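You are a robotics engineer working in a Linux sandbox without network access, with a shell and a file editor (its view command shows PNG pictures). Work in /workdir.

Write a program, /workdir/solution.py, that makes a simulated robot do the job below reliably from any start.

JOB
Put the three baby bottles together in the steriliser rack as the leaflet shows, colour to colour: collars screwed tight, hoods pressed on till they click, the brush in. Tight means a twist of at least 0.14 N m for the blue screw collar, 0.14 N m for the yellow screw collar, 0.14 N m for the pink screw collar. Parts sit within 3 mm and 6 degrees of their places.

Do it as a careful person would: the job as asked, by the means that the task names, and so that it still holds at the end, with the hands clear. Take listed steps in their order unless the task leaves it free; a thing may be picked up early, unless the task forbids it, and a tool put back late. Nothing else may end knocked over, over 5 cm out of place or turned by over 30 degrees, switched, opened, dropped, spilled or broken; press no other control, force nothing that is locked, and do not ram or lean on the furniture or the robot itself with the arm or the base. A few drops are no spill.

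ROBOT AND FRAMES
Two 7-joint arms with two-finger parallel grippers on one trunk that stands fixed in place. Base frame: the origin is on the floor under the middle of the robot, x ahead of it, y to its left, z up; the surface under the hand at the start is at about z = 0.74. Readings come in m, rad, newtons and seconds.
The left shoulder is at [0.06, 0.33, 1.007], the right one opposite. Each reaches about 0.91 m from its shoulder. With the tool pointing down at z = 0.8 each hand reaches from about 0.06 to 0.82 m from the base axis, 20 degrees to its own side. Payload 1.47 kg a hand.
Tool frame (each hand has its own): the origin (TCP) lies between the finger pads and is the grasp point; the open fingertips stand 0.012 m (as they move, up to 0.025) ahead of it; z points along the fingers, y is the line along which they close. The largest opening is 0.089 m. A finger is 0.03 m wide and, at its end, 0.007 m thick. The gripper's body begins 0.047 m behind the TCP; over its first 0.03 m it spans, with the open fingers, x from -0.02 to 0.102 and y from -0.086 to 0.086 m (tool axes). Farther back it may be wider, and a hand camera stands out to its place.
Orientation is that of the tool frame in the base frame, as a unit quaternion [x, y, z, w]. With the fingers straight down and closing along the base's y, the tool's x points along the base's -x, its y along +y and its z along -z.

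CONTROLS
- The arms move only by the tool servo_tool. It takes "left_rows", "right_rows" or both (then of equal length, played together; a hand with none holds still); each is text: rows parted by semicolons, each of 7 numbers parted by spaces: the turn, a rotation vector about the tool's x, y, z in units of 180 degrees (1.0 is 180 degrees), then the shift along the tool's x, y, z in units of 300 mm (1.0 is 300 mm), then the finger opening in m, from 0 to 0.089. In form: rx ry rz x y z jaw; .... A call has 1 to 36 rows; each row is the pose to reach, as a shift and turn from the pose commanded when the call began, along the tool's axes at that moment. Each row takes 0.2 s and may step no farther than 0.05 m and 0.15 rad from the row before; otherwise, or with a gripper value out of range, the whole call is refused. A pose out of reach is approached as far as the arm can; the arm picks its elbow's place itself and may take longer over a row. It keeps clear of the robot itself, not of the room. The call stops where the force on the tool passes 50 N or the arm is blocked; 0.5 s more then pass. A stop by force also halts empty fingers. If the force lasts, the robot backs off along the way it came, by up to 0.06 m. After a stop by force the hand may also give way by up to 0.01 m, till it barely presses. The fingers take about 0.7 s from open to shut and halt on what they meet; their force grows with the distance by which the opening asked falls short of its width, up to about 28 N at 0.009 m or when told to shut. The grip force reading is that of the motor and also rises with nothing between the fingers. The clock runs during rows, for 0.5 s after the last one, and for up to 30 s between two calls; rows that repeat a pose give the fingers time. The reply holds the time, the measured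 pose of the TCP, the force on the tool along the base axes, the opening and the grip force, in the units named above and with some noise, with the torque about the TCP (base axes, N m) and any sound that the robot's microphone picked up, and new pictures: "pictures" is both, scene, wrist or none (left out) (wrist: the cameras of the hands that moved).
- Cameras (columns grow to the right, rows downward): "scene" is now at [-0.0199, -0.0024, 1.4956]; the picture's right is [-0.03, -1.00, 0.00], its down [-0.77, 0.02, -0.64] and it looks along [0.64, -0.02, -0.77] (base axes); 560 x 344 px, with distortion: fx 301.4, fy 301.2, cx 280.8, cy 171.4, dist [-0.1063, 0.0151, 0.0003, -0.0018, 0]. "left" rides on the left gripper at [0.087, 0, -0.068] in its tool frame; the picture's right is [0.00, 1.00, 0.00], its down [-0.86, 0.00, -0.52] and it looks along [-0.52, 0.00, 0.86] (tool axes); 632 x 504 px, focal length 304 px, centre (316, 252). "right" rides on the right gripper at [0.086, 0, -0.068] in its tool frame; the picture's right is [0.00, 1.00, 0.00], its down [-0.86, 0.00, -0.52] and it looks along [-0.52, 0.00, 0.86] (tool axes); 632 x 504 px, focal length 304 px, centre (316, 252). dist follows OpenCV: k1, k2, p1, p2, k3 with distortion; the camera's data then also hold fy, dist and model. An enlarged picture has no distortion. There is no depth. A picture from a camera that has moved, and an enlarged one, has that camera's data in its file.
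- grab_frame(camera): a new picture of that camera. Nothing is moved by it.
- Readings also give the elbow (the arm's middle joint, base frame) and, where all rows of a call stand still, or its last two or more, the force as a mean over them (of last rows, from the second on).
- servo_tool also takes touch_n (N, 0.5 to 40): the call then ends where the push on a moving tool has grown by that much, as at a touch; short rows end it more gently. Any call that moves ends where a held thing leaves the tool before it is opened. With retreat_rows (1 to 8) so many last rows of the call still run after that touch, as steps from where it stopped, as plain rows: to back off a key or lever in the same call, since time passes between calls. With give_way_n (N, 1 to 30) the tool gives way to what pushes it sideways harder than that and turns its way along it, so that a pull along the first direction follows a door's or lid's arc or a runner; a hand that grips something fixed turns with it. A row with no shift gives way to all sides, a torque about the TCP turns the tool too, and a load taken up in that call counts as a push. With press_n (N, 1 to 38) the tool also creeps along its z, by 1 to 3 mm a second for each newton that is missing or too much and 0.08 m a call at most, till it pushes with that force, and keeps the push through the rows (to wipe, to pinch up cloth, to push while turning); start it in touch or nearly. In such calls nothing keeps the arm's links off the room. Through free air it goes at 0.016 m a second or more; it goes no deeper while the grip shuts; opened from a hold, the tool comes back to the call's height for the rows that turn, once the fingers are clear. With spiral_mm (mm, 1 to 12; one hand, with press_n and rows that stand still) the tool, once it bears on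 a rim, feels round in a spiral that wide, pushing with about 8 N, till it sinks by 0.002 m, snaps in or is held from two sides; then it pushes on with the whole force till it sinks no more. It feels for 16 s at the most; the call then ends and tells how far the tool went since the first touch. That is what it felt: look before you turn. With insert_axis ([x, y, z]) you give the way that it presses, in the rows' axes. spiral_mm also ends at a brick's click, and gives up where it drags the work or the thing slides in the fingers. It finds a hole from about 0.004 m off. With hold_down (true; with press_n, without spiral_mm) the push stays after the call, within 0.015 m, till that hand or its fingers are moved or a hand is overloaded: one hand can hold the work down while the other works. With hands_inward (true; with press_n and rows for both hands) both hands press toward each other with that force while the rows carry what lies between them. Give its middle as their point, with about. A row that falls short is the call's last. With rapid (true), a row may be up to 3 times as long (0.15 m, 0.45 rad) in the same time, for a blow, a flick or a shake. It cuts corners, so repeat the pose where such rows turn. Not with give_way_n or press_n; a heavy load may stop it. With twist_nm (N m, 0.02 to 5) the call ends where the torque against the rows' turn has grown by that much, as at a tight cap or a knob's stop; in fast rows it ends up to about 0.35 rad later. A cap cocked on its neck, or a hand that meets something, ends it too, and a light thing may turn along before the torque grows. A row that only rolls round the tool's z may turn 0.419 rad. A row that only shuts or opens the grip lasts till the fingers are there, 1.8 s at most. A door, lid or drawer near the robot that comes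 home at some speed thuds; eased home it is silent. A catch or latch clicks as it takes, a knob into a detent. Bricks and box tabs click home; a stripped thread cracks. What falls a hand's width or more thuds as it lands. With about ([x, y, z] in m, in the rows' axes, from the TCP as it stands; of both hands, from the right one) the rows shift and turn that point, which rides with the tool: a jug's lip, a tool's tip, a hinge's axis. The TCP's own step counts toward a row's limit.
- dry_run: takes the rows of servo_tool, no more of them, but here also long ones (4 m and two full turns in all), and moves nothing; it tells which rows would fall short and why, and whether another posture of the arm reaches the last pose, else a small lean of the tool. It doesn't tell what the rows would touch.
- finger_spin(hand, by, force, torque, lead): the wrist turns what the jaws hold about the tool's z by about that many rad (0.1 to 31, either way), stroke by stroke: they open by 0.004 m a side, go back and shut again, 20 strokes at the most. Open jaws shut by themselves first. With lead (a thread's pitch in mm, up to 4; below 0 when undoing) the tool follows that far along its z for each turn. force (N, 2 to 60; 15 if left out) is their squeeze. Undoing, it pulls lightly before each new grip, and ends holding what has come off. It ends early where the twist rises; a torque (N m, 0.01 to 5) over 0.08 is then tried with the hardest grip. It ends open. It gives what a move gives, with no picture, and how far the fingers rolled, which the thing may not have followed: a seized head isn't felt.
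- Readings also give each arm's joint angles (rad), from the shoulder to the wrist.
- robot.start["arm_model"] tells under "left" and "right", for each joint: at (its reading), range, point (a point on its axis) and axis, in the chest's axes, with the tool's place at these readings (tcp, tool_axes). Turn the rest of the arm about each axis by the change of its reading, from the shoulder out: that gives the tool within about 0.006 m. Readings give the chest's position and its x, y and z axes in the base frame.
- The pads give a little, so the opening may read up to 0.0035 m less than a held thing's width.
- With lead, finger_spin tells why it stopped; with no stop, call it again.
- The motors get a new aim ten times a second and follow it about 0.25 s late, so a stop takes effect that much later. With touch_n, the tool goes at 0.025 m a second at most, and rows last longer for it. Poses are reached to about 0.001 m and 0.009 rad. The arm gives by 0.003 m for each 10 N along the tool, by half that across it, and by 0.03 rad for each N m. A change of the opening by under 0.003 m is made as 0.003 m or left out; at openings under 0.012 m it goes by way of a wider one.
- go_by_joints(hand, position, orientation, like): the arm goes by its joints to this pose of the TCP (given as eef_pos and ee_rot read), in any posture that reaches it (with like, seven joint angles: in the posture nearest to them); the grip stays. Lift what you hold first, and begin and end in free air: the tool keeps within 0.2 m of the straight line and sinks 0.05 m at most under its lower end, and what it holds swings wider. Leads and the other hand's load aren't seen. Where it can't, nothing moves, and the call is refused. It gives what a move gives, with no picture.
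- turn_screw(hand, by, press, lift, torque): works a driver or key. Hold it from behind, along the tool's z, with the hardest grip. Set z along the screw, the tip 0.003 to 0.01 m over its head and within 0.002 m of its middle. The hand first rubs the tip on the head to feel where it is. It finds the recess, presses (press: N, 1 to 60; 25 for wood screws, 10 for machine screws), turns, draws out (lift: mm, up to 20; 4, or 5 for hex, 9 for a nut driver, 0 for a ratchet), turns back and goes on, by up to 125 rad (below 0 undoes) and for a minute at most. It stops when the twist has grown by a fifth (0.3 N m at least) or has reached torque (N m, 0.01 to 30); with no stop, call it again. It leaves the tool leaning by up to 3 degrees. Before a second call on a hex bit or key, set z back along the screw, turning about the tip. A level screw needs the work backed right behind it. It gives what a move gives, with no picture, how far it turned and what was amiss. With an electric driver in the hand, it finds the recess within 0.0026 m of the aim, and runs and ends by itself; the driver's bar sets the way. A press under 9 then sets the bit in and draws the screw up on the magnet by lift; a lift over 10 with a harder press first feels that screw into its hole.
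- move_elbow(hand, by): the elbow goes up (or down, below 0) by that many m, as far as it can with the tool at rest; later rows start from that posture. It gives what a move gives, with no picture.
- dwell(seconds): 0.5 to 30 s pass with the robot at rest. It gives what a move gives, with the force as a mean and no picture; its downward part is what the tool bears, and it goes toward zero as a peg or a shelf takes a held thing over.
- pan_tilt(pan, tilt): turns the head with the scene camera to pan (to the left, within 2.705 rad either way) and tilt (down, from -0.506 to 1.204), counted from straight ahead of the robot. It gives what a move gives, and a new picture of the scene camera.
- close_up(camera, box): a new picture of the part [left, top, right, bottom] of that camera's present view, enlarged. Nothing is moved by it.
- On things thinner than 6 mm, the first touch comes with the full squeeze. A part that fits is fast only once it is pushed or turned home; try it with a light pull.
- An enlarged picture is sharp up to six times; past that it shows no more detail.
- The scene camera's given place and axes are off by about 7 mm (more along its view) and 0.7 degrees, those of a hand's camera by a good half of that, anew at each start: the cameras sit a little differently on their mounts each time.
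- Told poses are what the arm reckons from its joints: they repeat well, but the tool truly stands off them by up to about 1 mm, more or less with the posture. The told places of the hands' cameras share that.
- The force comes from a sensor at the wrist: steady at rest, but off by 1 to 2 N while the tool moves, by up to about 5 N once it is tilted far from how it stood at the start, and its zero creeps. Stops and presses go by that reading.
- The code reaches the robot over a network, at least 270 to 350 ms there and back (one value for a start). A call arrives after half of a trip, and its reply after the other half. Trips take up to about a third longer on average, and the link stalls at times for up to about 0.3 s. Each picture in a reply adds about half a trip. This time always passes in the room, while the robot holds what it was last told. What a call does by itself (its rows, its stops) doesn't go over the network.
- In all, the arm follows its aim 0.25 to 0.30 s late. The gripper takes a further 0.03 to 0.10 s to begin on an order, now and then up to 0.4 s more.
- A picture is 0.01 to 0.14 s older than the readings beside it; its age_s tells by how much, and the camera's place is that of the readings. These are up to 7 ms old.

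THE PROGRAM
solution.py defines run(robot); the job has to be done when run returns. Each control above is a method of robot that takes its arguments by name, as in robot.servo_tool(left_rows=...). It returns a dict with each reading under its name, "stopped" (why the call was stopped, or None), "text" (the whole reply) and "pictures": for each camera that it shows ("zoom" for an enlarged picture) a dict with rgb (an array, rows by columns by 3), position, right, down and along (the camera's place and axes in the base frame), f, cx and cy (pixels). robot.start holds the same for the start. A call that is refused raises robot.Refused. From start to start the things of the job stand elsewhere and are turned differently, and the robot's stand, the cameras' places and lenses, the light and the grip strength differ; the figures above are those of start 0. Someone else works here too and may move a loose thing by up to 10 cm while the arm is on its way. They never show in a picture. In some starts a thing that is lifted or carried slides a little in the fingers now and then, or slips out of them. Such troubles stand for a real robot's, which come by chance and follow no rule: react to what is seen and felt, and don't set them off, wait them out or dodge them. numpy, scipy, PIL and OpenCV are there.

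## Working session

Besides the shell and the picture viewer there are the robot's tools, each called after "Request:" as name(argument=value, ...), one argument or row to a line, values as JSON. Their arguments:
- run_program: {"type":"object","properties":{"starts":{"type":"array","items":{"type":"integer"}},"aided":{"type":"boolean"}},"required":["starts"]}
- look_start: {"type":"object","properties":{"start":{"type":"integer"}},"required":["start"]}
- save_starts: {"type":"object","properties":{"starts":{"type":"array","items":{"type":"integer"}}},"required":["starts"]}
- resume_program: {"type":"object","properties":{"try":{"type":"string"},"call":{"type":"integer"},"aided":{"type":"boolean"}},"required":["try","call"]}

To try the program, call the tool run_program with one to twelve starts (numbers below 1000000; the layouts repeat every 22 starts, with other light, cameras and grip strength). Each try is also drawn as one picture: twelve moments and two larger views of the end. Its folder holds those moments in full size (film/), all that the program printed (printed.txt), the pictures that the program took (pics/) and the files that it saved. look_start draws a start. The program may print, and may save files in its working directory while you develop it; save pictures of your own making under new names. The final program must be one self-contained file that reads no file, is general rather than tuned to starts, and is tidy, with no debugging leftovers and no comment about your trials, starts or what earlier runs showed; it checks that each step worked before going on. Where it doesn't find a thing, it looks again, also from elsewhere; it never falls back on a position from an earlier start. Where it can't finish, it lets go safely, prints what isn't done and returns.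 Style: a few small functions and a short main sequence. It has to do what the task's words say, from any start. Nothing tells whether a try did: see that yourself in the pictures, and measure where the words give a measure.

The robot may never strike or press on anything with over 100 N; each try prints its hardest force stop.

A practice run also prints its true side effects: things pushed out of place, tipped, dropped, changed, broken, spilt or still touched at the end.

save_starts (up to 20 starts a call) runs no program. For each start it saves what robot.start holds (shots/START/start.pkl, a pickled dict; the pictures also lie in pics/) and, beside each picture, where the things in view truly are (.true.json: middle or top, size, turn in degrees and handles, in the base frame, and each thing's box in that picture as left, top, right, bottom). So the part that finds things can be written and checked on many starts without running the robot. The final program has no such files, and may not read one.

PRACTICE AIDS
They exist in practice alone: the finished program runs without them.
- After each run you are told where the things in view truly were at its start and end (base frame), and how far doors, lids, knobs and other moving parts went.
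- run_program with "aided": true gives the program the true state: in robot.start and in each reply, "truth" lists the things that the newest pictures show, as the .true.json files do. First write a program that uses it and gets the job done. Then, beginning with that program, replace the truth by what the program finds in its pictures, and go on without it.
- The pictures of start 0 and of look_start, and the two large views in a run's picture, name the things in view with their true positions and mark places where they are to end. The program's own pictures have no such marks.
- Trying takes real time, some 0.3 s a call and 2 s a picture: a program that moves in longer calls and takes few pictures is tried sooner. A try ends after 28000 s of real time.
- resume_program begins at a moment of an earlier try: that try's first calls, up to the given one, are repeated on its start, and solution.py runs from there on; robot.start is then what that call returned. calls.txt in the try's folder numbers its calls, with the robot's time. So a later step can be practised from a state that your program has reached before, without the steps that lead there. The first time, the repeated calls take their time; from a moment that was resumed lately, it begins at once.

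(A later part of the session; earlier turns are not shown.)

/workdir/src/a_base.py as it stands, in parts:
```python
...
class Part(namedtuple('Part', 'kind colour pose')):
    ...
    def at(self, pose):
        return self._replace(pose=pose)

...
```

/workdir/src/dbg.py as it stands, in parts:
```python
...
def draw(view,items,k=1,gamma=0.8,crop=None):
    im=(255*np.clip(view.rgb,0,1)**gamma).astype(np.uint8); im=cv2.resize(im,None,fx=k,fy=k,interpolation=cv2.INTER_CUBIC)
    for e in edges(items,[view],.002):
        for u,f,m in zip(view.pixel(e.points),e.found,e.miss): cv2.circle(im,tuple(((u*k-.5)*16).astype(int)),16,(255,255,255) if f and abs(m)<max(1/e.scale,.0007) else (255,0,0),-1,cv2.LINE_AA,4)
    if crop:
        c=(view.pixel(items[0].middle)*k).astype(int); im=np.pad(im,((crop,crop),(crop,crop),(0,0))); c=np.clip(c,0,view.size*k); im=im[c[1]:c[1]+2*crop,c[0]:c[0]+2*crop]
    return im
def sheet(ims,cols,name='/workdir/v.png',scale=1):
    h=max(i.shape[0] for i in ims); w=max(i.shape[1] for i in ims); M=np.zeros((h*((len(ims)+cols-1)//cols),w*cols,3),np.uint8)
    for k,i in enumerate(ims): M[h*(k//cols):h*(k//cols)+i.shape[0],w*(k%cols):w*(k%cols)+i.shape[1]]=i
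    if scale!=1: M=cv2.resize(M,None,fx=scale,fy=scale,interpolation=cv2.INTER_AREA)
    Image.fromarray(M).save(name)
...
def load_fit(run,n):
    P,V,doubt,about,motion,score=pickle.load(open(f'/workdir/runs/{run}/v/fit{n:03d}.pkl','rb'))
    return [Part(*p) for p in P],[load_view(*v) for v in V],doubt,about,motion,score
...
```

```bash
cd /workdir; ./tr 029_start7 202 238 150 | cut -c1-135; ./tr 029_start7 326 336 250;  grep -n "fit\|way" runs/029_start7/trace.txt | sed -n '/fit1[01][0-9]/p' | tail -14 | cut -c1-140
```

```text
#202 t=675.6 {l15,twist_nm: 0.08} p=[0.5435,0.1039,0.889] F=[-0.3,-0.4,0.1] M=[0.1,-0.09,-0.1] w=0.0529 g=27.0 q=[-0.11,0.35,0.6,1.9,-0
#203 t=676.8 {l7,twist_nm: 0.08} p=[0.5435,0.1039,0.889] F=[0.0,-0.4,-0.1] M=[0.11,-0.06,-0.11] w=0.0529 g=27.7 q=[-0.11,0.35,0.61,1.9,
#204 t=678.0 {l7,twist_nm: 0.08} p=[0.5435,0.1039,0.8889] F=[-0.3,-0.3,-0.4] M=[0.14,-0.06,-0.14] w=0.0529 g=27.8 q=[-0.11,0.35,0.61,1.
#205 t=679.1 {l7,twist_nm: 0.08} p=[0.5435,0.1039,0.8889] F=[-0.5,-0.3,-0.3] M=[0.13,-0.07,-0.15] w=0.0529 g=27.5 q=[-0.11,0.35,0.61,1.
#206 t=680.3 {l6,twist_nm: 0.08} p=[0.5435,0.1039,0.8889] F=[-0.2,-0.3,-0.3] M=[0.12,-0.04,-0.16] w=0.0529 g=27.4 q=[-0.11,0.35,0.61,1.
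#207 t=681.4 {l6,twist_nm: 0.08} p=[0.5435,0.1039,0.8889] F=[-0.4,-0.4,0.0] M=[0.14,-0.05,-0.14] w=0.0529 g=28.3 q=[-0.11,0.35,0.61,1.9
#208 t=682.6 {l6,twist_nm: 0.08} p=[0.5436,0.1039,0.8889] F=[-0.2,-0.2,-0.2] M=[0.11,-0.06,-0.11] w=0.0529 g=27.7 q=[-0.11,0.35,0.6,1.9
#209 t=683.7 {l6,twist_nm: 0.08} p=[0.5435,0.1038,0.8889] F=[-1.0,-0.3,0.0] M=[0.1,-0.11,-0.04] w=0.0529 g=27.4 q=[-0.11,0.35,0.6,1.9,-
#210 t=684.9 {l6,twist_nm: 0.08} p=[0.5435,0.1039,0.8889] F=[-0.3,-0.5,0.3] M=[0.18,0.04,-0.04] w=0.0529 g=26.9 q=[-0.11,0.35,0.6,1.9,-
#211 t=686.1 {l5,twist_nm: 0.08} p=[0.5435,0.1039,0.8888] F=[0.0,-0.2,-0.5] M=[0.07,-0.06,-0.17] w=0.0529 g=28.1 q=[-0.11,0.35,0.61,1.9
#212 t=687.2 {l5,twist_nm: 0.08} p=[0.5435,0.1038,0.8888] F=[-0.5,-0.3,-0.2] M=[0.13,0.0,-0.22] w=0.0529 g=28.0 q=[-0.11,0.35,0.61,1.9,
#213 t=688.4 {l5,twist_nm: 0.08} p=[0.5435,0.1038,0.8888] F=[-0.7,-0.1,-0.1] M=[0.11,-0.03,-0.19] w=0.0529 g=27.9 q=[-0.11,0.35,0.61,1.
#214 t=689.5 {l5,twist_nm: 0.08} p=[0.5434,0.1037,0.8888] F=[-0.9,-0.1,0.0] M=[0.09,-0.05,-0.22] w=0.0529 g=27.5 q=[-0.11,0.35,0.6,1.9,
#215 t=690.7 {l4,twist_nm: 0.08} p=[0.5434,0.1038,0.8888] F=[-1.0,0.0,-0.1] M=[0.11,-0.05,-0.2] w=0.0529 g=27.9 q=[-0.11,0.35,0.6,1.9,-
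#216 t=691.8 {l4,twist_nm: 0.08} p=[0.5434,0.1038,0.8889] F=[-1.0,-0.1,-0.1] M=[0.1,-0.08,-0.22] w=0.0529 g=27.4 q=[-0.11,0.35,0.6,1.9,
#217 t=693.0 {l4,twist_nm: 0.08} p=[0.5434,0.1038,0.8889] F=[-0.7,-0.3,-0.2] M=[0.11,-0.06,-0.22] w=0.0529 g=27.7 q=[-0.11,0.35,0.6,1.9
#218 t=694.2 {l4,twist_nm: 0.08} p=[0.5434,0.1038,0.8889] F=[-0.8,-0.2,-0.2] M=[0.1,-0.09,-0.17] w=0.0529 g=27.3 q=[-0.11,0.35,0.6,1.9,
#219 t=695.3 {l4,twist_nm: 0.08} p=[0.5434,0.1037,0.8889] F=[-0.6,-0.1,-0.2] M=[0.08,-0.03,-0.24] w=0.0526 g=26.6 q=[-0.11,0.35,0.6,1.9
#220 t=696.5 {l3,twist_nm: 0.08} p=[0.5435,0.1037,0.889] F=[-0.6,-0.2,-0.3] M=[0.11,-0.09,-0.15] w=0.0526 g=26.9 q=[-0.11,0.35,0.6,1.9,
#221 t=697.6 {l3,twist_nm: 0.08} p=[0.5436,0.1036,0.889] F=[-0.6,-0.2,-0.4] M=[0.12,-0.07,-0.22] w=0.0518 g=26.3 q=[-0.11,0.35,0.6,1.9,
#222 t=698.8 {l3,twist_nm: 0.08} p=[0.5435,0.1037,0.889] F=[-0.4,-0.2,-0.3] M=[0.12,-0.06,-0.18] w=0.0518 g=26.2 q=[-0.11,0.35,0.6,1.9,
#223 t=699.9 {l3,twist_nm: 0.08} p=[0.5434,0.1036,0.8893] F=[-1.0,-0.2,-0.2] M=[0.05,-0.1,-0.19] w=0.0518 g=26.3 q=[-0.11,0.35,0.6,1.9,
#224 t=701.1 {l3,twist_nm: 0.08} p=[0.5434,0.1035,0.8893] F=[-0.5,-0.6,-0.1] M=[0.08,-0.06,-0.16] w=0.0518 g=25.8 q=[-0.11,0.35,0.6,1.9
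#225 t=702.2 {l2,twist_nm: 0.08} p=[0.543,0.1033,0.8893] F=[-2.2,-0.5,0.5] M=[0.15,-0.01,-0.19] w=0.0518 g=26.0 q=[-0.11,0.35,0.6,1.89,
#226 t=703.4 {l2,twist_nm: 0.08} p=[0.5432,0.1031,0.8893] F=[-1.0,-0.6,-0.2] M=[0.12,-0.05,-0.22] w=0.0518 g=26.0 q=[-0.11,0.35,0.6,1.8
#227 t=704.6 {l2,twist_nm: 0.08} p=[0.5434,0.1029,0.889] F=[-0.7,-0.4,-0.3] M=[0.12,-0.05,-0.21] w=0.0518 g=25.7 q=[-0.11,0.35,0.6,1.89
#228 t=705.9 {l2,twist_nm: 0.08} p=[0.5433,0.1029,0.889] F=[-1.0,-0.1,-0.1] M=[0.07,-0.08,-0.16] w=0.0518 g=25.8 q=[-0.11,0.35,0.6,1.89
#229 t=707.1 {l2,twist_nm: 0.08} p=[0.5432,0.1029,0.889] F=[-1.1,-0.5,0.0] M=[0.09,-0.08,-0.09] w=0.0518 g=26.1 q=[-0.11,0.35,0.6,1.89,
#230 t=708.2 {l1,twist_nm: 0.08} p=[0.5432,0.1027,0.889] F=[-1.2,-0.5,-0.2] M=[0.13,-0.12,-0.16] w=0.0518 g=26.0 q=[-0.11,0.35,0.6,1.89
#231 t=709.4 {l1,twist_nm: 0.08} p=[0.5433,0.1026,0.889] F=[-1.0,-0.3,-0.1] M=[0.09,-0.05,-0.09] w=0.0518 g=26.4 q=[-0.11,0.35,0.6,1.89
#232 t=710.6 {l1} p=[0.5434,0.1027,0.889] F=[-0.4,-0.6,-0.2] M=[0.1,-0.07,-0.01] w=0.0623 g=0.1 q=[-0.11,0.35,0.6,1.89,-0.24,0.97,-0.35
#233 t=713.9 {l12} p=[0.5429,0.1042,0.8892] F=[-0.5,-0.6,-0.3] M=[0.1,-0.09,0.0] w=0.0623 g=0.1 q=[0.13,0.3,0.33,1.91,-0.12,0.95,1.31] 
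#234 t=715.7 {l1} p=[0.5433,0.1042,0.8896] F=[-0.4,-2.9,2.1] M=[0.06,-0.07,0.01] w=0.0529 g=27.9 q=[0.13,0.3,0.34,1.91,-0.12,0.95,1.31]
#235 t=716.8 {l15,twist_nm: 0.08} p=[0.5437,0.1048,0.8899] F=[1.1,-0.8,0.6] M=[0.14,-0.14,-0.16] w=0.0529 g=27.5 q=[0.13,0.3,0.33,1.91,
#236 t=717.9 {l14,twist_nm: 0.08} p=[0.5433,0.1032,0.8901] F=[-2.1,-0.7,1.5] M=[0.05,-0.06,-0.25] w=0.0526 g=26.3 q=[0.13,0.3,0.33,1.9,
#237 t=719.1 {l14,twist_nm: 0.08} p=[0.5441,0.1043,0.8901] F=[-0.8,-1.1,-0.2] M=[0.07,-0.07,-0.24] w=0.0518 g=26.0 q=[0.13,0.3,0.33,1.9
#238 t=720.3 {l14,twist_nm: 0.08} p=[0.5443,0.1046,0.8901] F=[-0.5,-0.2,0.2] M=[0.12,-0.07,-0.19] w=0.0518 g=26.0 q=[0.13,0.3,0.33,1.9,
#326 t=825.2 {l10,twist_nm: 0.08} p=[0.5526,0.1035,0.8916] F=[2.1,0.1,-0.1] M=[0.19,-0.14,-0.18] w=0.05 g=26.3 q=[0.25,0.31,0.21,1.88,-0.1,0.94,0.66] stopped in row 2 (left hand): the torque grew by the amount asked
#327 t=826.3 {l10,twist_nm: 0.08} p=[0.5536,0.1035,0.8923] F=[3.5,-0.3,-0.5] M=[0.19,-0.15,-0.16] w=0.0482 g=22.2 q=[0.25,0.31,0.21,1.88,-0.11,0.94,0.65] stopped in row 2 (left hand): the torque grew by the amount asked
#328 t=827.7 {l10,twist_nm: 0.08} p=[0.5588,0.1033,0.8951] F=[10.6,-0.2,0.5] M=[0.16,-0.44,-0.03] w=0.0335 g=14.8 q=[0.24,0.31,0.22,1.88,-0.12,0.93,0.53] stopped in row 3 (left hand): the torque grew by the amount asked
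#329 t=829.7 {l9,twist_nm: 0.08} p=[0.5613,0.1012,0.8971] F=[2.4,-0.8,-0.4] M=[0.12,-0.18,0.0] w=0.0 g=20.0 q=[0.18,0.32,0.28,1.86,-0.14,0.94,0.08] stopped in row 5 (left hand): the held thing left the tool
    TROUBLE stopped in row 5 (left hand): the held thing left the tool
#330 t=831.4 {l1} p=[0.5606,0.1015,0.8968] F=[-0.7,-0.6,-0.3] M=[0.11,-0.11,0.0] w=0.0616 g=0.1 q=[0.18,0.32,0.28,1.86,-0.14,0.94,0.08] 
#331 t=833.6 {pic,l7} p=[0.557,0.1011,1.0176] F=[-0.7,-0.6,-0.5] M=[0.1,-0.12,0.0] w=0.0619 g=0.0 q=[0.18,0.21,0.3,1.65,-0.1,1.25,0.04] 
#332 t=837.5 {l14} p=[0.2791,0.3804,1.0609] F=[-0.5,-0.6,-0.2] M=[0.11,-0.09,0.0] w=0.0616 g=0.1 q=[-0.05,-0.89,-0.11,2.46,-0.08,1.57,-0.11] 
#333 t=838.7 {r1} p=[0.5231,0.1061,0.8289] F=[2.4,3.3,-2.0] M=[-0.2,-0.15,-0.51] w=0.0648 g=0.1 q=[1.08,0.69,-0.04,1.8,-1.57,1.06,-0.68] 
#334 t=841.0 {pic,r7} p=[0.4507,0.121,0.8981] F=[2.3,3.2,-2.2] M=[-0.2,-0.19,-0.49] w=0.0648 g=0.0 q=[1.16,0.5,0.04,1.91,-1.44,1.19,-0.76] 
#335 t=847.8 {r29} p=[0.2806,-0.3808,1.06] F=[0.3,0.5,-0.1] M=[-0.05,0.04,0.0] w=0.0648 g=0.0 q=[0.54,-1.01,-0.43,2.44,-0.36,1.67,0.27] 
#336 t=852.3 {pic,l15,r15} p=[0.5105,0.2791,1.0599] F=[-0.6,-0.7,-0.1] M=[0.13,-0.09,-0.01] w=0.0889 g=0.0 q=[0.38,-0.09,-0.25,1.87,-0.03,1.36,-1.44] p=[0.5109,-0.1004,1.06] F=[0.2,0.2,-0.4] M=[-0.03,0.01,0.0] w=0.0889 g=0.1 q=[1.07,0.11,-0.64,1.66,0
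280:      fit106 teat n=1 was=0.22 score=0.62 d=[-2.5 -1.4 -0.4] rot=0.0 err=[-1.6 -2.3 -0.4] tilt 0.0/0
282:      fit107 held teat n=1 was=0.49 score=0.48 d=[ 0.2 -0.  -0.2] rot=0.0 err=[-0.7 -1.  -1.2] tilt 0.1/0
283:      fit108 held teat n=1 was=0.49 score=0.56 d=[-1.4 -0.3 -1.4] rot=6.8 err=[-2.3 -1.3 -2.5] tilt 6.8/0
284:      fit109 teat n=2 was=0.63 score=0.64 d=[0.6 0.4 0.5] rot=0.0 err=[-1.  -1.9  0.5] tilt 0.0/0
289:      fit110 teat n=1 was=0.58 score=0.58 d=[-0.3  1.6 -0. ] rot=0.2 err=[-1.2 -0.3 -0. ] tilt 0.2/0
294:      fit111 yellow collar n=1 was=0.68 score=0.68 d=[0.3 0.  0. ] rot=0.0 err=[-0.5  0.4  1.2] tilt 0.0/0
296:      fit112 yellow collar n=2 was=0.71 score=0.72 d=[ 0.2 -0.   0.1] rot=0.0 err=[-0.2  0.4  1.3] tilt 0.0/0
300:      fit113 held yellow collar n=1 was=0.53 score=0.68 d=[-0.3 -0.2 -1.1] rot=1.3 err=[-0.8  0.5 -0.4] tilt 1.4/0
301:      fit114 held yellow collar n=1 was=0.53 score=0.72 d=[-0.6 -0.3 -1.3] rot=2.5 err=[-1.   0.4 -0.6] tilt 2.5/0
304:      fit115 held yellow collar n=1 was=0.68 score=0.73 d=[-0.1 -0.1 -0.2] rot=0.9 err=[-0.8  0.1 -0. ] tilt 0.8/1
305:      fit116 held yellow collar n=1 was=0.68 score=0.73 d=[-0.1 -0.2 -0.2] rot=1.3 err=[-0.8  0.1 -0.1] tilt 1.2/1
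306:      fit117 teat n=1 was=0.61 score=0.64 d=[ 0.8  1.4 -0.5] rot=0.0 err=[-0.3 -0.5 -0.5] tilt 0.0/0
308:      fit118 held yellow collar n=1 was=0.71 score=0.72 d=[0.1 0.1 0. ] rot=0.3 err=[-0.8 -0.  -0.7] tilt 0.4/2
309:      fit119 held yellow collar n=1 was=0.71 score=0.72 d=[0.1 0.1 0. ] rot=0.4 err=[-0.8 -0.  -0.8] tilt 0.6/2
```

```bash
cd /workdir; ./tr 029_start2 65 73 175; echo; ./tr 029_start2 113 137 165 | grep -v "^      [a-z ]*\[" | sed -E 's/ M=[^ ]*//; s/ q=[^ ]*//'
```

```text
#65 t=240.0 {pic,l7} p=[0.5449,0.0031,1.0162] F=[0.4,0.0,0.2] M=[-0.01,0.06,-0.01] w=0.0495 g=0.1 q=[0.63,0.39,-0.05,1.39,0.03,1.37,0.05] 
    == vent pink #65 t=240.0 real=168
#66 t=250.8 {pic,l12} p=[0.6288,0.2376,0.9088] F=[0.6,0.0,-0.1] M=[-0.02,0.08,-0.03] w=0.0495 g=0.1 q=[0.15,0.32,-0.06,1.84,0.3,0.87,-1.23] 
#67 t=255.0 {pic,l3,touch_n: 6} p=[0.6356,0.229,0.8378] F=[0.2,0.0,-0.3] M=[0.0,0.02,-0.02] w=0.0495 g=0.1 q=[0.15,0.47,-0.04,1.83,0.32,0.77,-1.24] 
#68 t=258.1 {l2,touch_n: 6} p=[0.6379,0.2195,0.7939] F=[0.8,-0.3,0.3] M=[0.05,0.13,-0.03] w=0.0495 g=0.1 q=[0.19,0.53,-0.04,1.9,0.36,0.58,-1.3] 
#69 t=259.9 {l1} p=[0.6379,0.2194,0.7943] F=[0.7,0.0,0.5] M=[0.02,0.11,-0.02] w=0.0383 g=27.2 q=[0.19,0.53,-0.04,1.9,0.36,0.58,-1.3] 
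#70 t=261.5 {pic,l4} p=[0.6382,0.2194,0.844] F=[0.5,-0.6,0.2] M=[0.09,0.08,-0.01] w=0.0089 g=3.4 q=[0.2,0.44,-0.06,1.88,0.31,0.69,-1.25] stopped in row 4 (left hand): the held
    TROUBLE stopped in row 4 (left hand): the held thing left the tool
#71 t=262.8 {l1} p=[0.6375,0.2205,0.8423] F=[0.5,-0.1,-0.1] M=[0.0,0.09,-0.02] w=0.0 g=22.8 q=[0.19,0.45,-0.06,1.86,0.34,0.72,-1.25] 
#72 t=265.4 {l2,touch_n: 6} p=[0.6386,0.221,0.8132] F=[0.3,0.7,1.2] M=[-0.04,0.11,-0.04] w=0.0 g=22.4 q=[0.18,0.5,-0.04,1.88,0.36,0.65,-1.27] stopped in row 2 (left hand): the
#73 t=266.9 {l1} p=[0.6376,0.2203,0.8127] F=[0.4,-0.2,-0.2] M=[0.02,0.06,-0.02] w=0.0502 g=0.0 q=[0.18,0.5,-0.04,1.87,0.36,0.65,-1.27] 

#113 t=413.9 {pic,l7} p=[0.5521,-0.0009,1.0426] F=[0.3,-0.4,-0.3] w=0.0389 g=0.0 
    == teat pink #113 t=413.9 real=294
#114 t=420.9 {pic,l10} p=[0.701,0.0007,0.9019] F=[0.5,0.1,-0.1] w=0.0389 g=0.0 
#115 t=425.1 {pic,l3,touch_n: 6} p=[0.7095,-0.0049,0.8291] F=[0.5,-0.3,0.0] w=0.0389 g=0.1 
    TROUBLE the teat is not where it was
#116 t=426.7 {l1} p=[0.7093,-0.0041,0.8294] F=[0.6,-0.3,-0.2] w=0.0488 g=0.0 
#117 t=429.0 {pic,l7} p=[0.6917,0.0057,0.9466] F=[0.6,-0.2,0.0] w=0.0488 g=0.0 
#118 t=433.7 {l18} p=[0.2794,0.3787,1.0603] F=[0.1,-0.1,-0.3] w=0.0488 g=0.1 
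#119 t=438.2 {pic,l16,r16} p=[0.5699,0.1894,1.079] F=[0.6,-0.1,-0.2] w=0.0888 g=0.0 p=[0.5702,-0.1898,1.07
#120 t=442.9 {pic,l17,r17} p=[0.6401,0.3995,1.0489] F=[1.0,-0.2,0.3] w=0.0888 g=0.0 p=[0.5997,-0.1104,1.0504
#121 t=446.3 {pic,l10,r10} p=[0.6208,0.1299,1.0501] F=[1.1,-0.4,0.2] w=0.0888 g=0.1 p=[0.6497,-0.3903,1.050
#122 t=450.0 {pic,l12,r12} p=[0.4803,0.3097,1.0504] F=[0.6,0.1,-0.3] w=0.0888 g=0.0 p=[0.4801,-0.2902,1
    == teat blue #122 t=450.0 real=324
#123 t=466.3 {r25} p=[0.2802,-0.3795,1.0601] F=[-0.3,0.6,-0.8] w=0.0888 g=0.0 
#124 t=468.1 {r5} p=[0.4211,-0.3795,1.1203] F=[-0.2,0.1,-0.9] w=0.0888 g=0.1 
#125 t=471.9 real=339 go_by {hand: right} p=[0.4204,-0.3796,1.1202] F=[-0.1,0.7,-0.6] w=0.0888 g=0.1 
#126 t=473.9 {r6} p=[0.2792,-0.3803,1.0597] F=[0.0,0.7,-0.7] w=0.0888 g=0.0 
#127 t=477.6 {pic,l10} p=[0.4234,0.3492,0.8987] F=[0.8,0.1,0.1] w=0.0389 g=0.0 
#128 t=481.9 {pic,l3,touch_n: 6} p=[0.429,0.3454,0.8262] F=[0.8,-0.1,0.0] w=0.0389 g=0.1 
#129 t=484.8 {l2,touch_n: 6} p=[0.4368,0.3384,0.7818] F=[0.8,0.2,0.4] w=0.0389 g=0.1 
#130 t=486.1 {l1} p=[0.4367,0.3387,0.782] F=[-0.3,0.4,2.1] w=0.0211 g=28.1 
#131 t=487.8 {pic,l4} p=[0.4367,0.339,0.8319] F=[0.1,-0.1,0.0] w=0.0208 g=28.4 
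#132 t=491.9 {pic,l14} p=[0.5556,0.0911,1.0111] F=[0.3,-0.2,-0.3] w=0.0208 g=27.8 
#133 t=496.5 {pic,l3,touch_n: 6} p=[0.5478,0.0962,0.9368] F=[0.9,0.0,0.1] w=0.0208 g=27.9 
#134 t=498.3 {l1,touch_n: 6} p=[0.5479,0.0963,0.9369] F=[0.7,0.1,0.1] w=0.0208 g=28.5 
#135 t=500.0 {l3,touch_n: 6} p=[0.5476,0.0961,0.9258] F=[0.7,0.0,0.8] w=0.0208 g=28.4 stopped in row 1 (left 
#136 t=501.3 {l1} p=[0.5476,0.0962,0.9258] F=[0.7,-0.1,0.1] w=0.0393 g=0.0 heard: thud
#137 t=503.5 {pic,l7} p=[0.5616,0.0866,1.0438] F=[0.9,-0.2,0.0] w=0.0393 g=0.0 
    == teat pink #137 t=503.5 real=365
```

```bash
cd /workdir; cat > fits <<'E'
#!/bin/bash
# fits run from to : fit lines between calls
awk -v a=$2 -v b=$3 '/^#/{n=substr($1,2)+0} n>=a&&n<=b&&/^      (fit|way)|^    (==|TROU)/{print n,$0}' runs/$1/trace.txt | sed -E 's/ +/ /g; s/\[ /[/g' | cut -c1-140
E
chmod +x fits; ./fits 029_start2 65 70; ./fits 029_start2 113 116;  ./fits 029_start2 126 137
```

```text
65 fit55 vent n=1 was=0.39 score=0.44 d=[-0.9 0.8 -1.8] rot=0.1 err=[-0.9 0.9 -1.8] tilt 0.1/0
65 == vent pink #65 t=240.0 real=168
65 way left cost=0.3 w=0.040 slant=60 tilt=14 p=[0.638 0.2198 0.7906] q=[0.03 0.55 0.12 1.88 0.27 0.6 -1.22]
66 fit56 vent n=1 was=0.68 score=0.77 d=[0.4 -0.4 2.4] rot=1.5 err=[0.7 -0.1 2. ] tilt 73.1/74
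67 fit57 vent n=2 was=0.79 score=0.80 d=[0.1 -0.1 -0.2] rot=0.6 err=[0.8 -0.2 1.8] tilt 73.6/74
70 TROUBLE stopped in row 4 (left hand): the held thing left the tool; the commanded pose is now the measured one
113 fit90 teat n=1 was=0.53 score=0.66 d=[1. -1.4 1.3] rot=0.9 err=[1.1 -0.1 1.3] tilt 0.9/0
113 == teat pink #113 t=413.9 real=294
113 way left cost=0.7 w=0.029 slant=15 tilt=15 p=[0.7189 -0.0102 0.7857] q=[0.47 0.99 0.01 1.15 0.01 0.74 -0.06]
114 fit91 teat n=1 was=0.71 score=0.80 d=[0.7 0.1 0. ] rot=0.0 err=[-0.4 0.7 -0. ] tilt 0.0/0
115 fit92 teat n=2 was=0.43 score=0.43 d=[0. -0. 0.] rot=0.0 err=[22.6 79.7 -0. ] tilt 0.0/0
115 TROUBLE the teat is not where it was
127 fit93 teat n=1 was=0.72 score=0.83 d=[0.1 -0.1 1.6] rot=0.2 err=[0.7 0.9 1.9] tilt 22.7/23
128 fit94 teat n=2 was=0.87 score=0.88 d=[0. -0.1 -0.2] rot=0.4 err=[0.8 0.9 1.7] tilt 22.4/23
131 fit95 held teat n=1 was=0.36 score=0.48 d=[-1.9 -2.2 -4.6] rot=2.5 err=[-1.1 -1. -2. ] tilt 20.3/25
131 fit96 held teat n=1 was=0.36 score=0.48 d=[-1.9 -2.2 -4.6] rot=2.5 err=[-1.1 -1. -2. ] tilt 20.3/25
131 way left cost=0.1 w=0.029 slant=12 tilt=12 p=[0.5464 0.0968 0.9143] q=[0.46 0.45 0. 1.56 -0.03 1.34 -0.08]
132 fit97 held teat n=1 was=0.65 score=0.67 d=[-0.4 0.1 -0.4] rot=0.1 err=[-2.6 1.2 -2.6] tilt 0.3/5
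132 fit98 held teat n=1 was=0.65 score=0.65 d=[-0.9 0.4 -0.9] rot=1.2 err=[-3.1 1.5 -3.1] tilt 1.2/5
132 fit99 vent n=1 was=0.45 score=0.60 d=[0.5 -0.8 0.3] rot=0.0 err=[0. -1. 0.3] tilt 0.0/0
133 fit100 held teat n=1 was=0.49 score=0.49 d=[-0.2 -0. -0.4] rot=0.0 err=[-2.6 1.4 -3.3] tilt 0.4/4
133 fit101 held teat n=1 was=0.49 score=0.53 d=[-1.4 0.8 -2.1] rot=1.5 err=[-3.8 2.2 -5. ] tilt 1.6/4
133 fit102 vent n=2 was=0.60 score=0.61 d=[0. -0. 0.3] rot=0.0 err=[0.1 -1. 0.3] tilt 0.0/0
137 fit103 teat n=1 was=0.00 score=0.00 d=[0. 0. 0.] rot=0.0 err=[0.6 96. 0. ] tilt 0.0/0
137 == teat pink #137 t=503.5 real=365
137 way right cost=0.3 w=0.029 slant=0 tilt=0 p=[0.698 -0.0909 0.7857] q=[0.36 0.95 -0. 1.13 0. 1.05 0.09]
```

```bash
cd /workdir; grep -h "held teat" runs/029_start2/trace.txt runs/029_start7/trace.txt | sed -E 's/ +/ /g; s/\[ /[/g' | awk 'NR%2==1' | cut -c1-120; src/py <<'E'
ims=[]
for run,n in [('029_start2',k) for k in (95,97,100,102)]+[('029_start7',k) for k in (83,85,88,107)]:
    P,V,doubt,about,motion,score=load_fit(run,n); v=V[-1]; im=draw(v,[p.at(motion@p.pose) for p in P],k=2)[280:900,330:930]
    cv2.putText(im,f'{n} {P[0].name} {score:.2f}',(5,28),0,1,(255,0,255),2); ims.append(im)
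sheet(ims,4,scale=.7)
E
```

```text
 fit82 held teat n=1 was=0.46 score=0.47 d=[-0.2 0.2 -0.3] rot=0.1 err=[-0.6 -0. -0.2] tilt 0.1/1
 fit84 held teat n=1 was=0.64 score=0.68 d=[0. 0. 0.2] rot=0.0 err=[-2.6 1.8 -2.8] tilt 0.1/6
 fit87 held teat n=1 was=0.60 score=0.62 d=[0.3 -0.1 0.1] rot=0.1 err=[-1.9 1.3 -2.4] tilt 0.1/6
 fit95 held teat n=1 was=0.36 score=0.48 d=[-1.9 -2.2 -4.6] rot=2.5 err=[-1.1 -1. -2. ] tilt 20.3/25
 fit97 held teat n=1 was=0.65 score=0.67 d=[-0.4 0.1 -0.4] rot=0.1 err=[-2.6 1.2 -2.6] tilt 0.3/5
 fit100 held teat n=1 was=0.49 score=0.49 d=[-0.2 -0. -0.4] rot=0.0 err=[-2.6 1.4 -3.3] tilt 0.4/4
 fit106 held teat n=1 was=0.57 score=0.61 d=[-0.4 -0. -0.4] rot=0.0 err=[-0.6 -0.2 -0.9] tilt 0.1/0
 fit108 held teat n=1 was=0.55 score=0.56 d=[-0.4 -0.1 -0.8] rot=0.1 err=[-0.9 -0.3 -0.7] tilt 0.2/0
 fit111 held teat n=1 was=0.51 score=0.50 d=[-0.1 -0. -0.1] rot=0.0 err=[-1. -0.4 -1.6] tilt 0.2/0
 fit80 held teat n=1 was=0.49 score=0.52 d=[0.6 -0. 0.1] rot=0.2 err=[0.1 0.4 0.8] tilt 0.1/0
 fit82 held teat n=1 was=0.58 score=0.58 d=[0.1 -0. 0. ] rot=0.1 err=[-0.7 -0.3 0.1] tilt 0.3/0
 fit85 held teat n=1 was=0.55 score=0.53 d=[0.1 -0.1 0. ] rot=0.1 err=[-0.1 0.4 0. ] tilt 0.3/0
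 fit91 held teat n=1 was=0.38 score=0.67 d=[-3.2 -1.4 -4.9] rot=6.2 err=[-2.4 -2.2 -2.1] tilt 5.7/0
 fit93 held teat n=1 was=0.69 score=0.69 d=[0.1 0.2 0.1] rot=0.0 err=[-2.5 0.5 -1.8] tilt 0.2/6
 fit96 held teat n=1 was=0.69 score=0.69 d=[0.2 0. 0.1] rot=0.1 err=[-2.2 0.9 -1.7] tilt 0.2/6
 fit102 held teat n=1 was=0.44 score=0.46 d=[-0. -0.4 -0.6] rot=0.1 err=[0.2 -1.4 -1.1] tilt 0.1/0
 fit104 held teat n=1 was=0.53 score=0.54 d=[-0.2 -0.1 -0.1] rot=0.0 err=[-1.2 -0.4 -0.3] tilt 0.1/0
 fit107 held teat n=1 was=0.49 score=0.48 d=[0.2 -0. -0.2] rot=0.0 err=[-0.7 -1. -1.2] tilt 0.1/0
```

View /workdir/v.png

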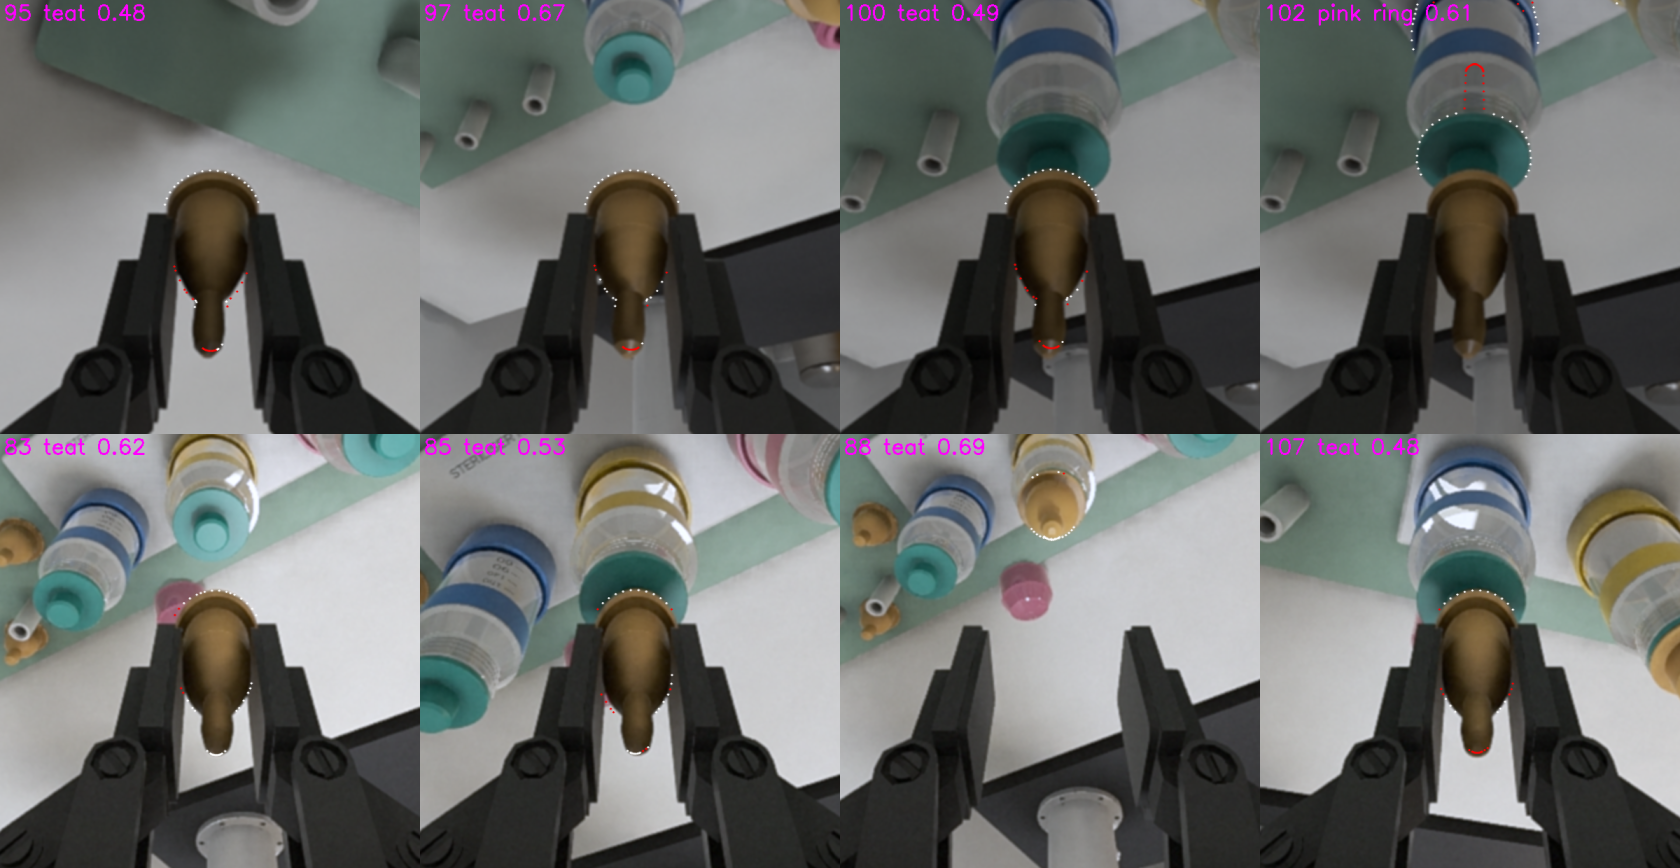

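```bash
cd /workdir; ls; wc -l src/*.py; cat src/a_base.py
```

```text
dev
fits
leaf.png
m0.png
m1.png
pics
runs
shots
solution.py
src
start0
tr
v.png
v2.png
  213 src/a_base.py
  213 src/b_see.py
  183 src/c_find.py
  176 src/d_arms.py
   70 src/dbg.py
  144 src/e_plan.py
  351 src/f_steps.py
   84 src/spy.py
 1434 total
"""Puts three baby bottles together in the steriliser rack, in the order of the leaflet.

The hand cameras find every part by fitting its outline. Each part is taken with a grasp that clears its
neighbours and lets it be set down upright, is measured again in the fingers, and is twisted gently into place.
Lengths are in metres and angles in radians unless noted; a pose is a 4 x 4 matrix in the base frame.
"""
import itertools
from collections import namedtuple

import cv2
import numpy as np
from scipy.optimize import least_squares
from scipy.spatial import KDTree
from scipy.spatial.transform import Rotation

# ---------------------------------------------------------------- geometry

X, Y, UP = np.eye(3)
inv, norm = np.linalg.inv, np.linalg.norm


def frame(R=np.eye(3), p=(0, 0, 0)):
    T = np.eye(4)
    T[:3, :3], T[:3, 3] = R, p
    return T


def turn(rotvec):
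    return Rotation.from_rotvec(rotvec).as_matrix()


def rotvec(T):
    return Rotation.from_matrix(T[..., :3, :3]).as_rotvec()


def carry(T, points):
    return np.asarray(points) @ T[:3, :3].T + T[:3, 3]


def moved(T, shift):
    return frame(T[:3, :3], T[:3, 3] + shift)


def spun(T, angle):
    """The pose turned about its own z."""
    return T @ frame(turn(UP * angle))


def stance(p, tilt=0., heading=0.):
    """A pose at p whose z leans from the vertical by tilt, toward heading."""
    return frame(turn(UP * heading) @ turn(Y * tilt), p)


def pointing(p, yaw=0., pitch=0.):
    """A tool pose at p that points down with the camera ahead, pitched forward and then yawed by so many degrees."""
    return stance(p, np.radians(-pitch), np.radians(yaw)) @ frame(np.diag([1, -1, -1]))


def backed(T, distance):
    return moved(T, -T[:3, 2] * distance)


def lean(T):
    return np.arccos(np.clip(T[..., 2, 2], -1, 1))


def balls(points, radius):
    return np.c_[points, np.full(len(points), radius)]


def corners(boxes):
    return np.array([corner for box in boxes for corner in itertools.product(*box.T)])


def wireframe(boxes, step=.006):
    """Points along the edges of boxes, each given as its low and its high corner."""
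    lines = [np.linspace(a, b, int(norm(b - a) / step) + 2)
             for box in boxes for a, b in itertools.combinations(corners([box]), 2) if (a != b).sum() == 1]
    return np.vstack(lines)


# ---------------------------------------------------------------- the things

class Shape:
    """A solid of revolution about z, from its outline as (height, radius) in mm.

    A third entry marks the stretch that starts there as clear or white, and so not to be seen by its colour.
    """

    def __init__(self, *outline):
        profile, looks = [], []
        for a, b in zip(outline, outline[1:]):
            n = int(np.hypot(b[0] - a[0], b[1] - a[1]) / 7) + 1
            profile += list(np.linspace(a[:2], b[:2], n, endpoint=False))
            looks += [(a[2:] == (), a[2:] == ('white',))] * n
        profile = np.array(profile + [outline[-1][:2]]) / 1000
        angles = np.arange(40) * np.pi / 20
        self.coloured, self.white = np.transpose(looks)
        self.height, self.radius = profile.max(0)
        self.mesh = self.revolve(profile, angles)
        self.faces = self.revolve((profile[1:] + profile[:-1]) / 2, angles + np.pi / 40)
        self.normals = self.revolve(np.diff(profile, axis=0)[:, ::-1] * [-1, 1], angles + np.pi / 40)
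        self.points = self.mesh[:, ::2].reshape(-1, 3)
        self.slices = np.array([[[-r, -r, low], [r, r, high]] for low, high, r in zip(
            profile[1:, 0], profile[:-1, 0], np.maximum(profile[1:, 1], profile[:-1, 1]))])

    @staticmethod
    def revolve(profile, angles):
        z, r = profile[:, :1], profile[:, 1:]
        return np.stack([r * np.cos(angles), r * np.sin(angles), z + 0 * angles], -1)


SHAPES = {
    'brush': Shape((0, 0), (0, 14), (16, 14), (25, 8, 'white'), (76, 8, 'white'), (76, 11, 'white'), (112, 11, 'white'), (112, 0)),
    'bottle': Shape((0, 0, 'clear'), (0, 26, 'clear'), (5, 27.6), (30.7, 27.6, 'clear'), (66.7, 27.6),
                    (86.2, 27.6, 'clear'), (96, 20, 'clear'), (112, 20, 'clear'), (112, 17)),
    'vent': Shape((0, 0), (0, 2.5), (3, 4), (46, 4), (55, 17), (58.5, 17), (58.5, 20.3), (62.3, 20.3), (62.3, 8.8),
                  (73.5, 8.8), (75, 7.3), (75, 0)),
    'teat': Shape((0, 0), (0, 19), (1.5, 20), (4, 19), (4, 14.8), (14.4, 14.8), (19.4, 14.2), (24.9, 10.7), (29.5, 5.7),
                  (39.5, 5.7), (42, 3), (42, 0)),
    'collar': Shape((0, 21.2), (0, 26.2), (21, 26.4), (23, 25), (23, 21.5), (29, 21.5), (29, 15.3), (21, 15.3),
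                    (21, 21.2), (0, 21.2)),
    'hood': Shape((0, 0), (0, 24.5), (25, 24.5), (39.7, 18.4), (43, 9), (43, 0)),
    'ring': Shape((0, 28.3), (0, 32), (28, 32), (28, 28.3), (0, 28.3)),
    'socket': Shape((0, 18), (18, 18), (18, 15)),
    'peg': Shape((0, 9), (45, 9), (45, 0)),
}
# The ways each kind comes to rest: its tilt in degrees, and where its colour shows most (off the axis, height).
RESTS = {'brush': [(0, 0, .01), (88, 0, .01)],
         'bottle': [(0, .012, .018), (180, .012, .076), (90, 0, .025), (90, 0, .045), (90, 0, .07)],
         'vent': [(0, 0, .058), (74, 0, .055), (140, 0, .058)],
         'teat': [(0, 0, .013), (25, 0, .013), (111, 0, .013)],
         'collar': [(0, 0, .014), (180, 0, .014), (25, 0, .014), (90, 0, .014), (155, 0, .014)],
         'hood': [(0, 0, .019), (180, 0, .019), (25, 0, .019), (90, 0, .019)]}
# Lowest and highest hue in degrees, and least saturation.
HUES = {'pink': (-38, 2, .25), 'orange': (25, 39.5, .36), 'yellow': (39.5, 60, .38), 'green': (115, 168, .1),
        'teal': (160, 192, .36), 'blue': (198, 230, .32)}
TABLE, BOARD_TOP, RACK_TOP = .74, .752, .76
BOARD, PLATE = np.array([.16, .4]), np.array([.0625, .135])  # half sizes
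PEGS, WALL = [[-.105, y, 0] for y in (.201, .273, .345)], .6  # from the board's middle
SOCKET = np.array([.06, -.0475, 0])  # from the rack's middle ring, like the slots
SLOTS = {'pink': -.095, 'yellow': 0., 'blue': .095}
OWN_COLOURS = {'brush': 'teal', 'vent': 'teal', 'teat': 'orange'}
# The leaflet's steps, and the height of each part's foot over the rack's plate once a step is done.
JOBS = [('brush', 'socket')] + list(itertools.product(['bottle', 'vent', 'teat', 'collar', 'screwing', 'hood', 'pressing'],
                                                      ['yellow', 'pink', 'blue']))
SEATS = {'brush': 0, 'bottle': 0, 'vent': .0535, 'teat': .116, 'collar': .1055, 'hood': .1235}
THREAD, PITCH = .006, .003


class Part(namedtuple('Part', 'kind colour pose')):
    """A thing with the pose of its foot."""

    @property
    def shape(self):
        return SHAPES[self.kind]

    @property
    def middle(self):
        return carry(self.pose, UP * self.shape.height / 2)

    @property
    def points(self):
        return carry(self.pose, self.shape.points)

    @property
    def top(self):
        return self.points[:, 2].max()

    @property
    def name(self):
        return self.kind if self.kind in OWN_COLOURS else f'{self.colour} {self.kind}'

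    @property
    def flat(self):
        return np.sin(lean(self.pose)) < .01

    def at(self, pose):
        return self._replace(pose=pose)

    def end_on(self, eye):
        """Whether the part is one whose colours do not show from the eye, because that lies near its axis."""
        x, y, z = carry(inv(self.pose), eye)
        return not self.shape.coloured.all() and np.hypot(x, y) < .34 * (z - self.shape.height / 2)

# ---------------------------------------------------------------- the gripper

CAMERA = frame(np.array([[0, 1, 0], [-.8555, 0, -.5178], [-.5178, 0, .8555]]).T, [.0865, 0, -.068])
LENS = frame(turn([-.0025, -.0008, .0012]), [.00012, .00005, -.00085])
FINGER_EDGES = np.array([[10, 0, 10.53, -10, 0, 10.53], [-14.22, -.12, 5, -14.22, -.12, -18], [16, 6.72, 7, 16, 6.72, 0],
                         [9, 12.89, -3, 9, 12.89, -18], [14, 6, 11.41, 14, 2.5, 11.41]]) / 1000
WIDE = .089


def fingertip(width):
    """How far the fingertips stand ahead of the TCP at this opening."""
    return np.sqrt(.055 ** 2 - (width / 2 - .009) ** 2) - .03


def gripper_boxes(width, slack=0.):
    """The gripper as boxes in the tool frame, the camera last; slack adds what the fingers sweep as they close."""
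    tip, inner, outer = fingertip(width), width / 2, width / 2 + slack
    knuckle = .049 + .037 * (2 * outer / WIDE) ** .8
    finger = np.array([[-.016, inner, tip - .042, .016, outer + .007, tip],
                       [-.009, inner, tip - .042, .009, outer + .013, tip - .008],
                       [-.017, max(0, inner - .008), -.05, .017, outer + .019, tip - .038],
                       [-.009, inner, -.085, .009, knuckle, tip - .05]])
    body = [[-.024, -.052, -.08, .024, .052, -.047], [-.037, -.052, -.19, .037, .052, -.08],
            [-.056, -.018, -.12, 0, .018, -.08], [.03, -.008, -.125, .075, .008, -.088],
            [.069, -.015, -.103, .109, .015, -.061]]
    return np.vstack([finger, finger[:, [0, 4, 2, 3, 1, 5]] * [1, -1, 1, 1, -1, 1], body]).reshape(-1, 2, 3)
```

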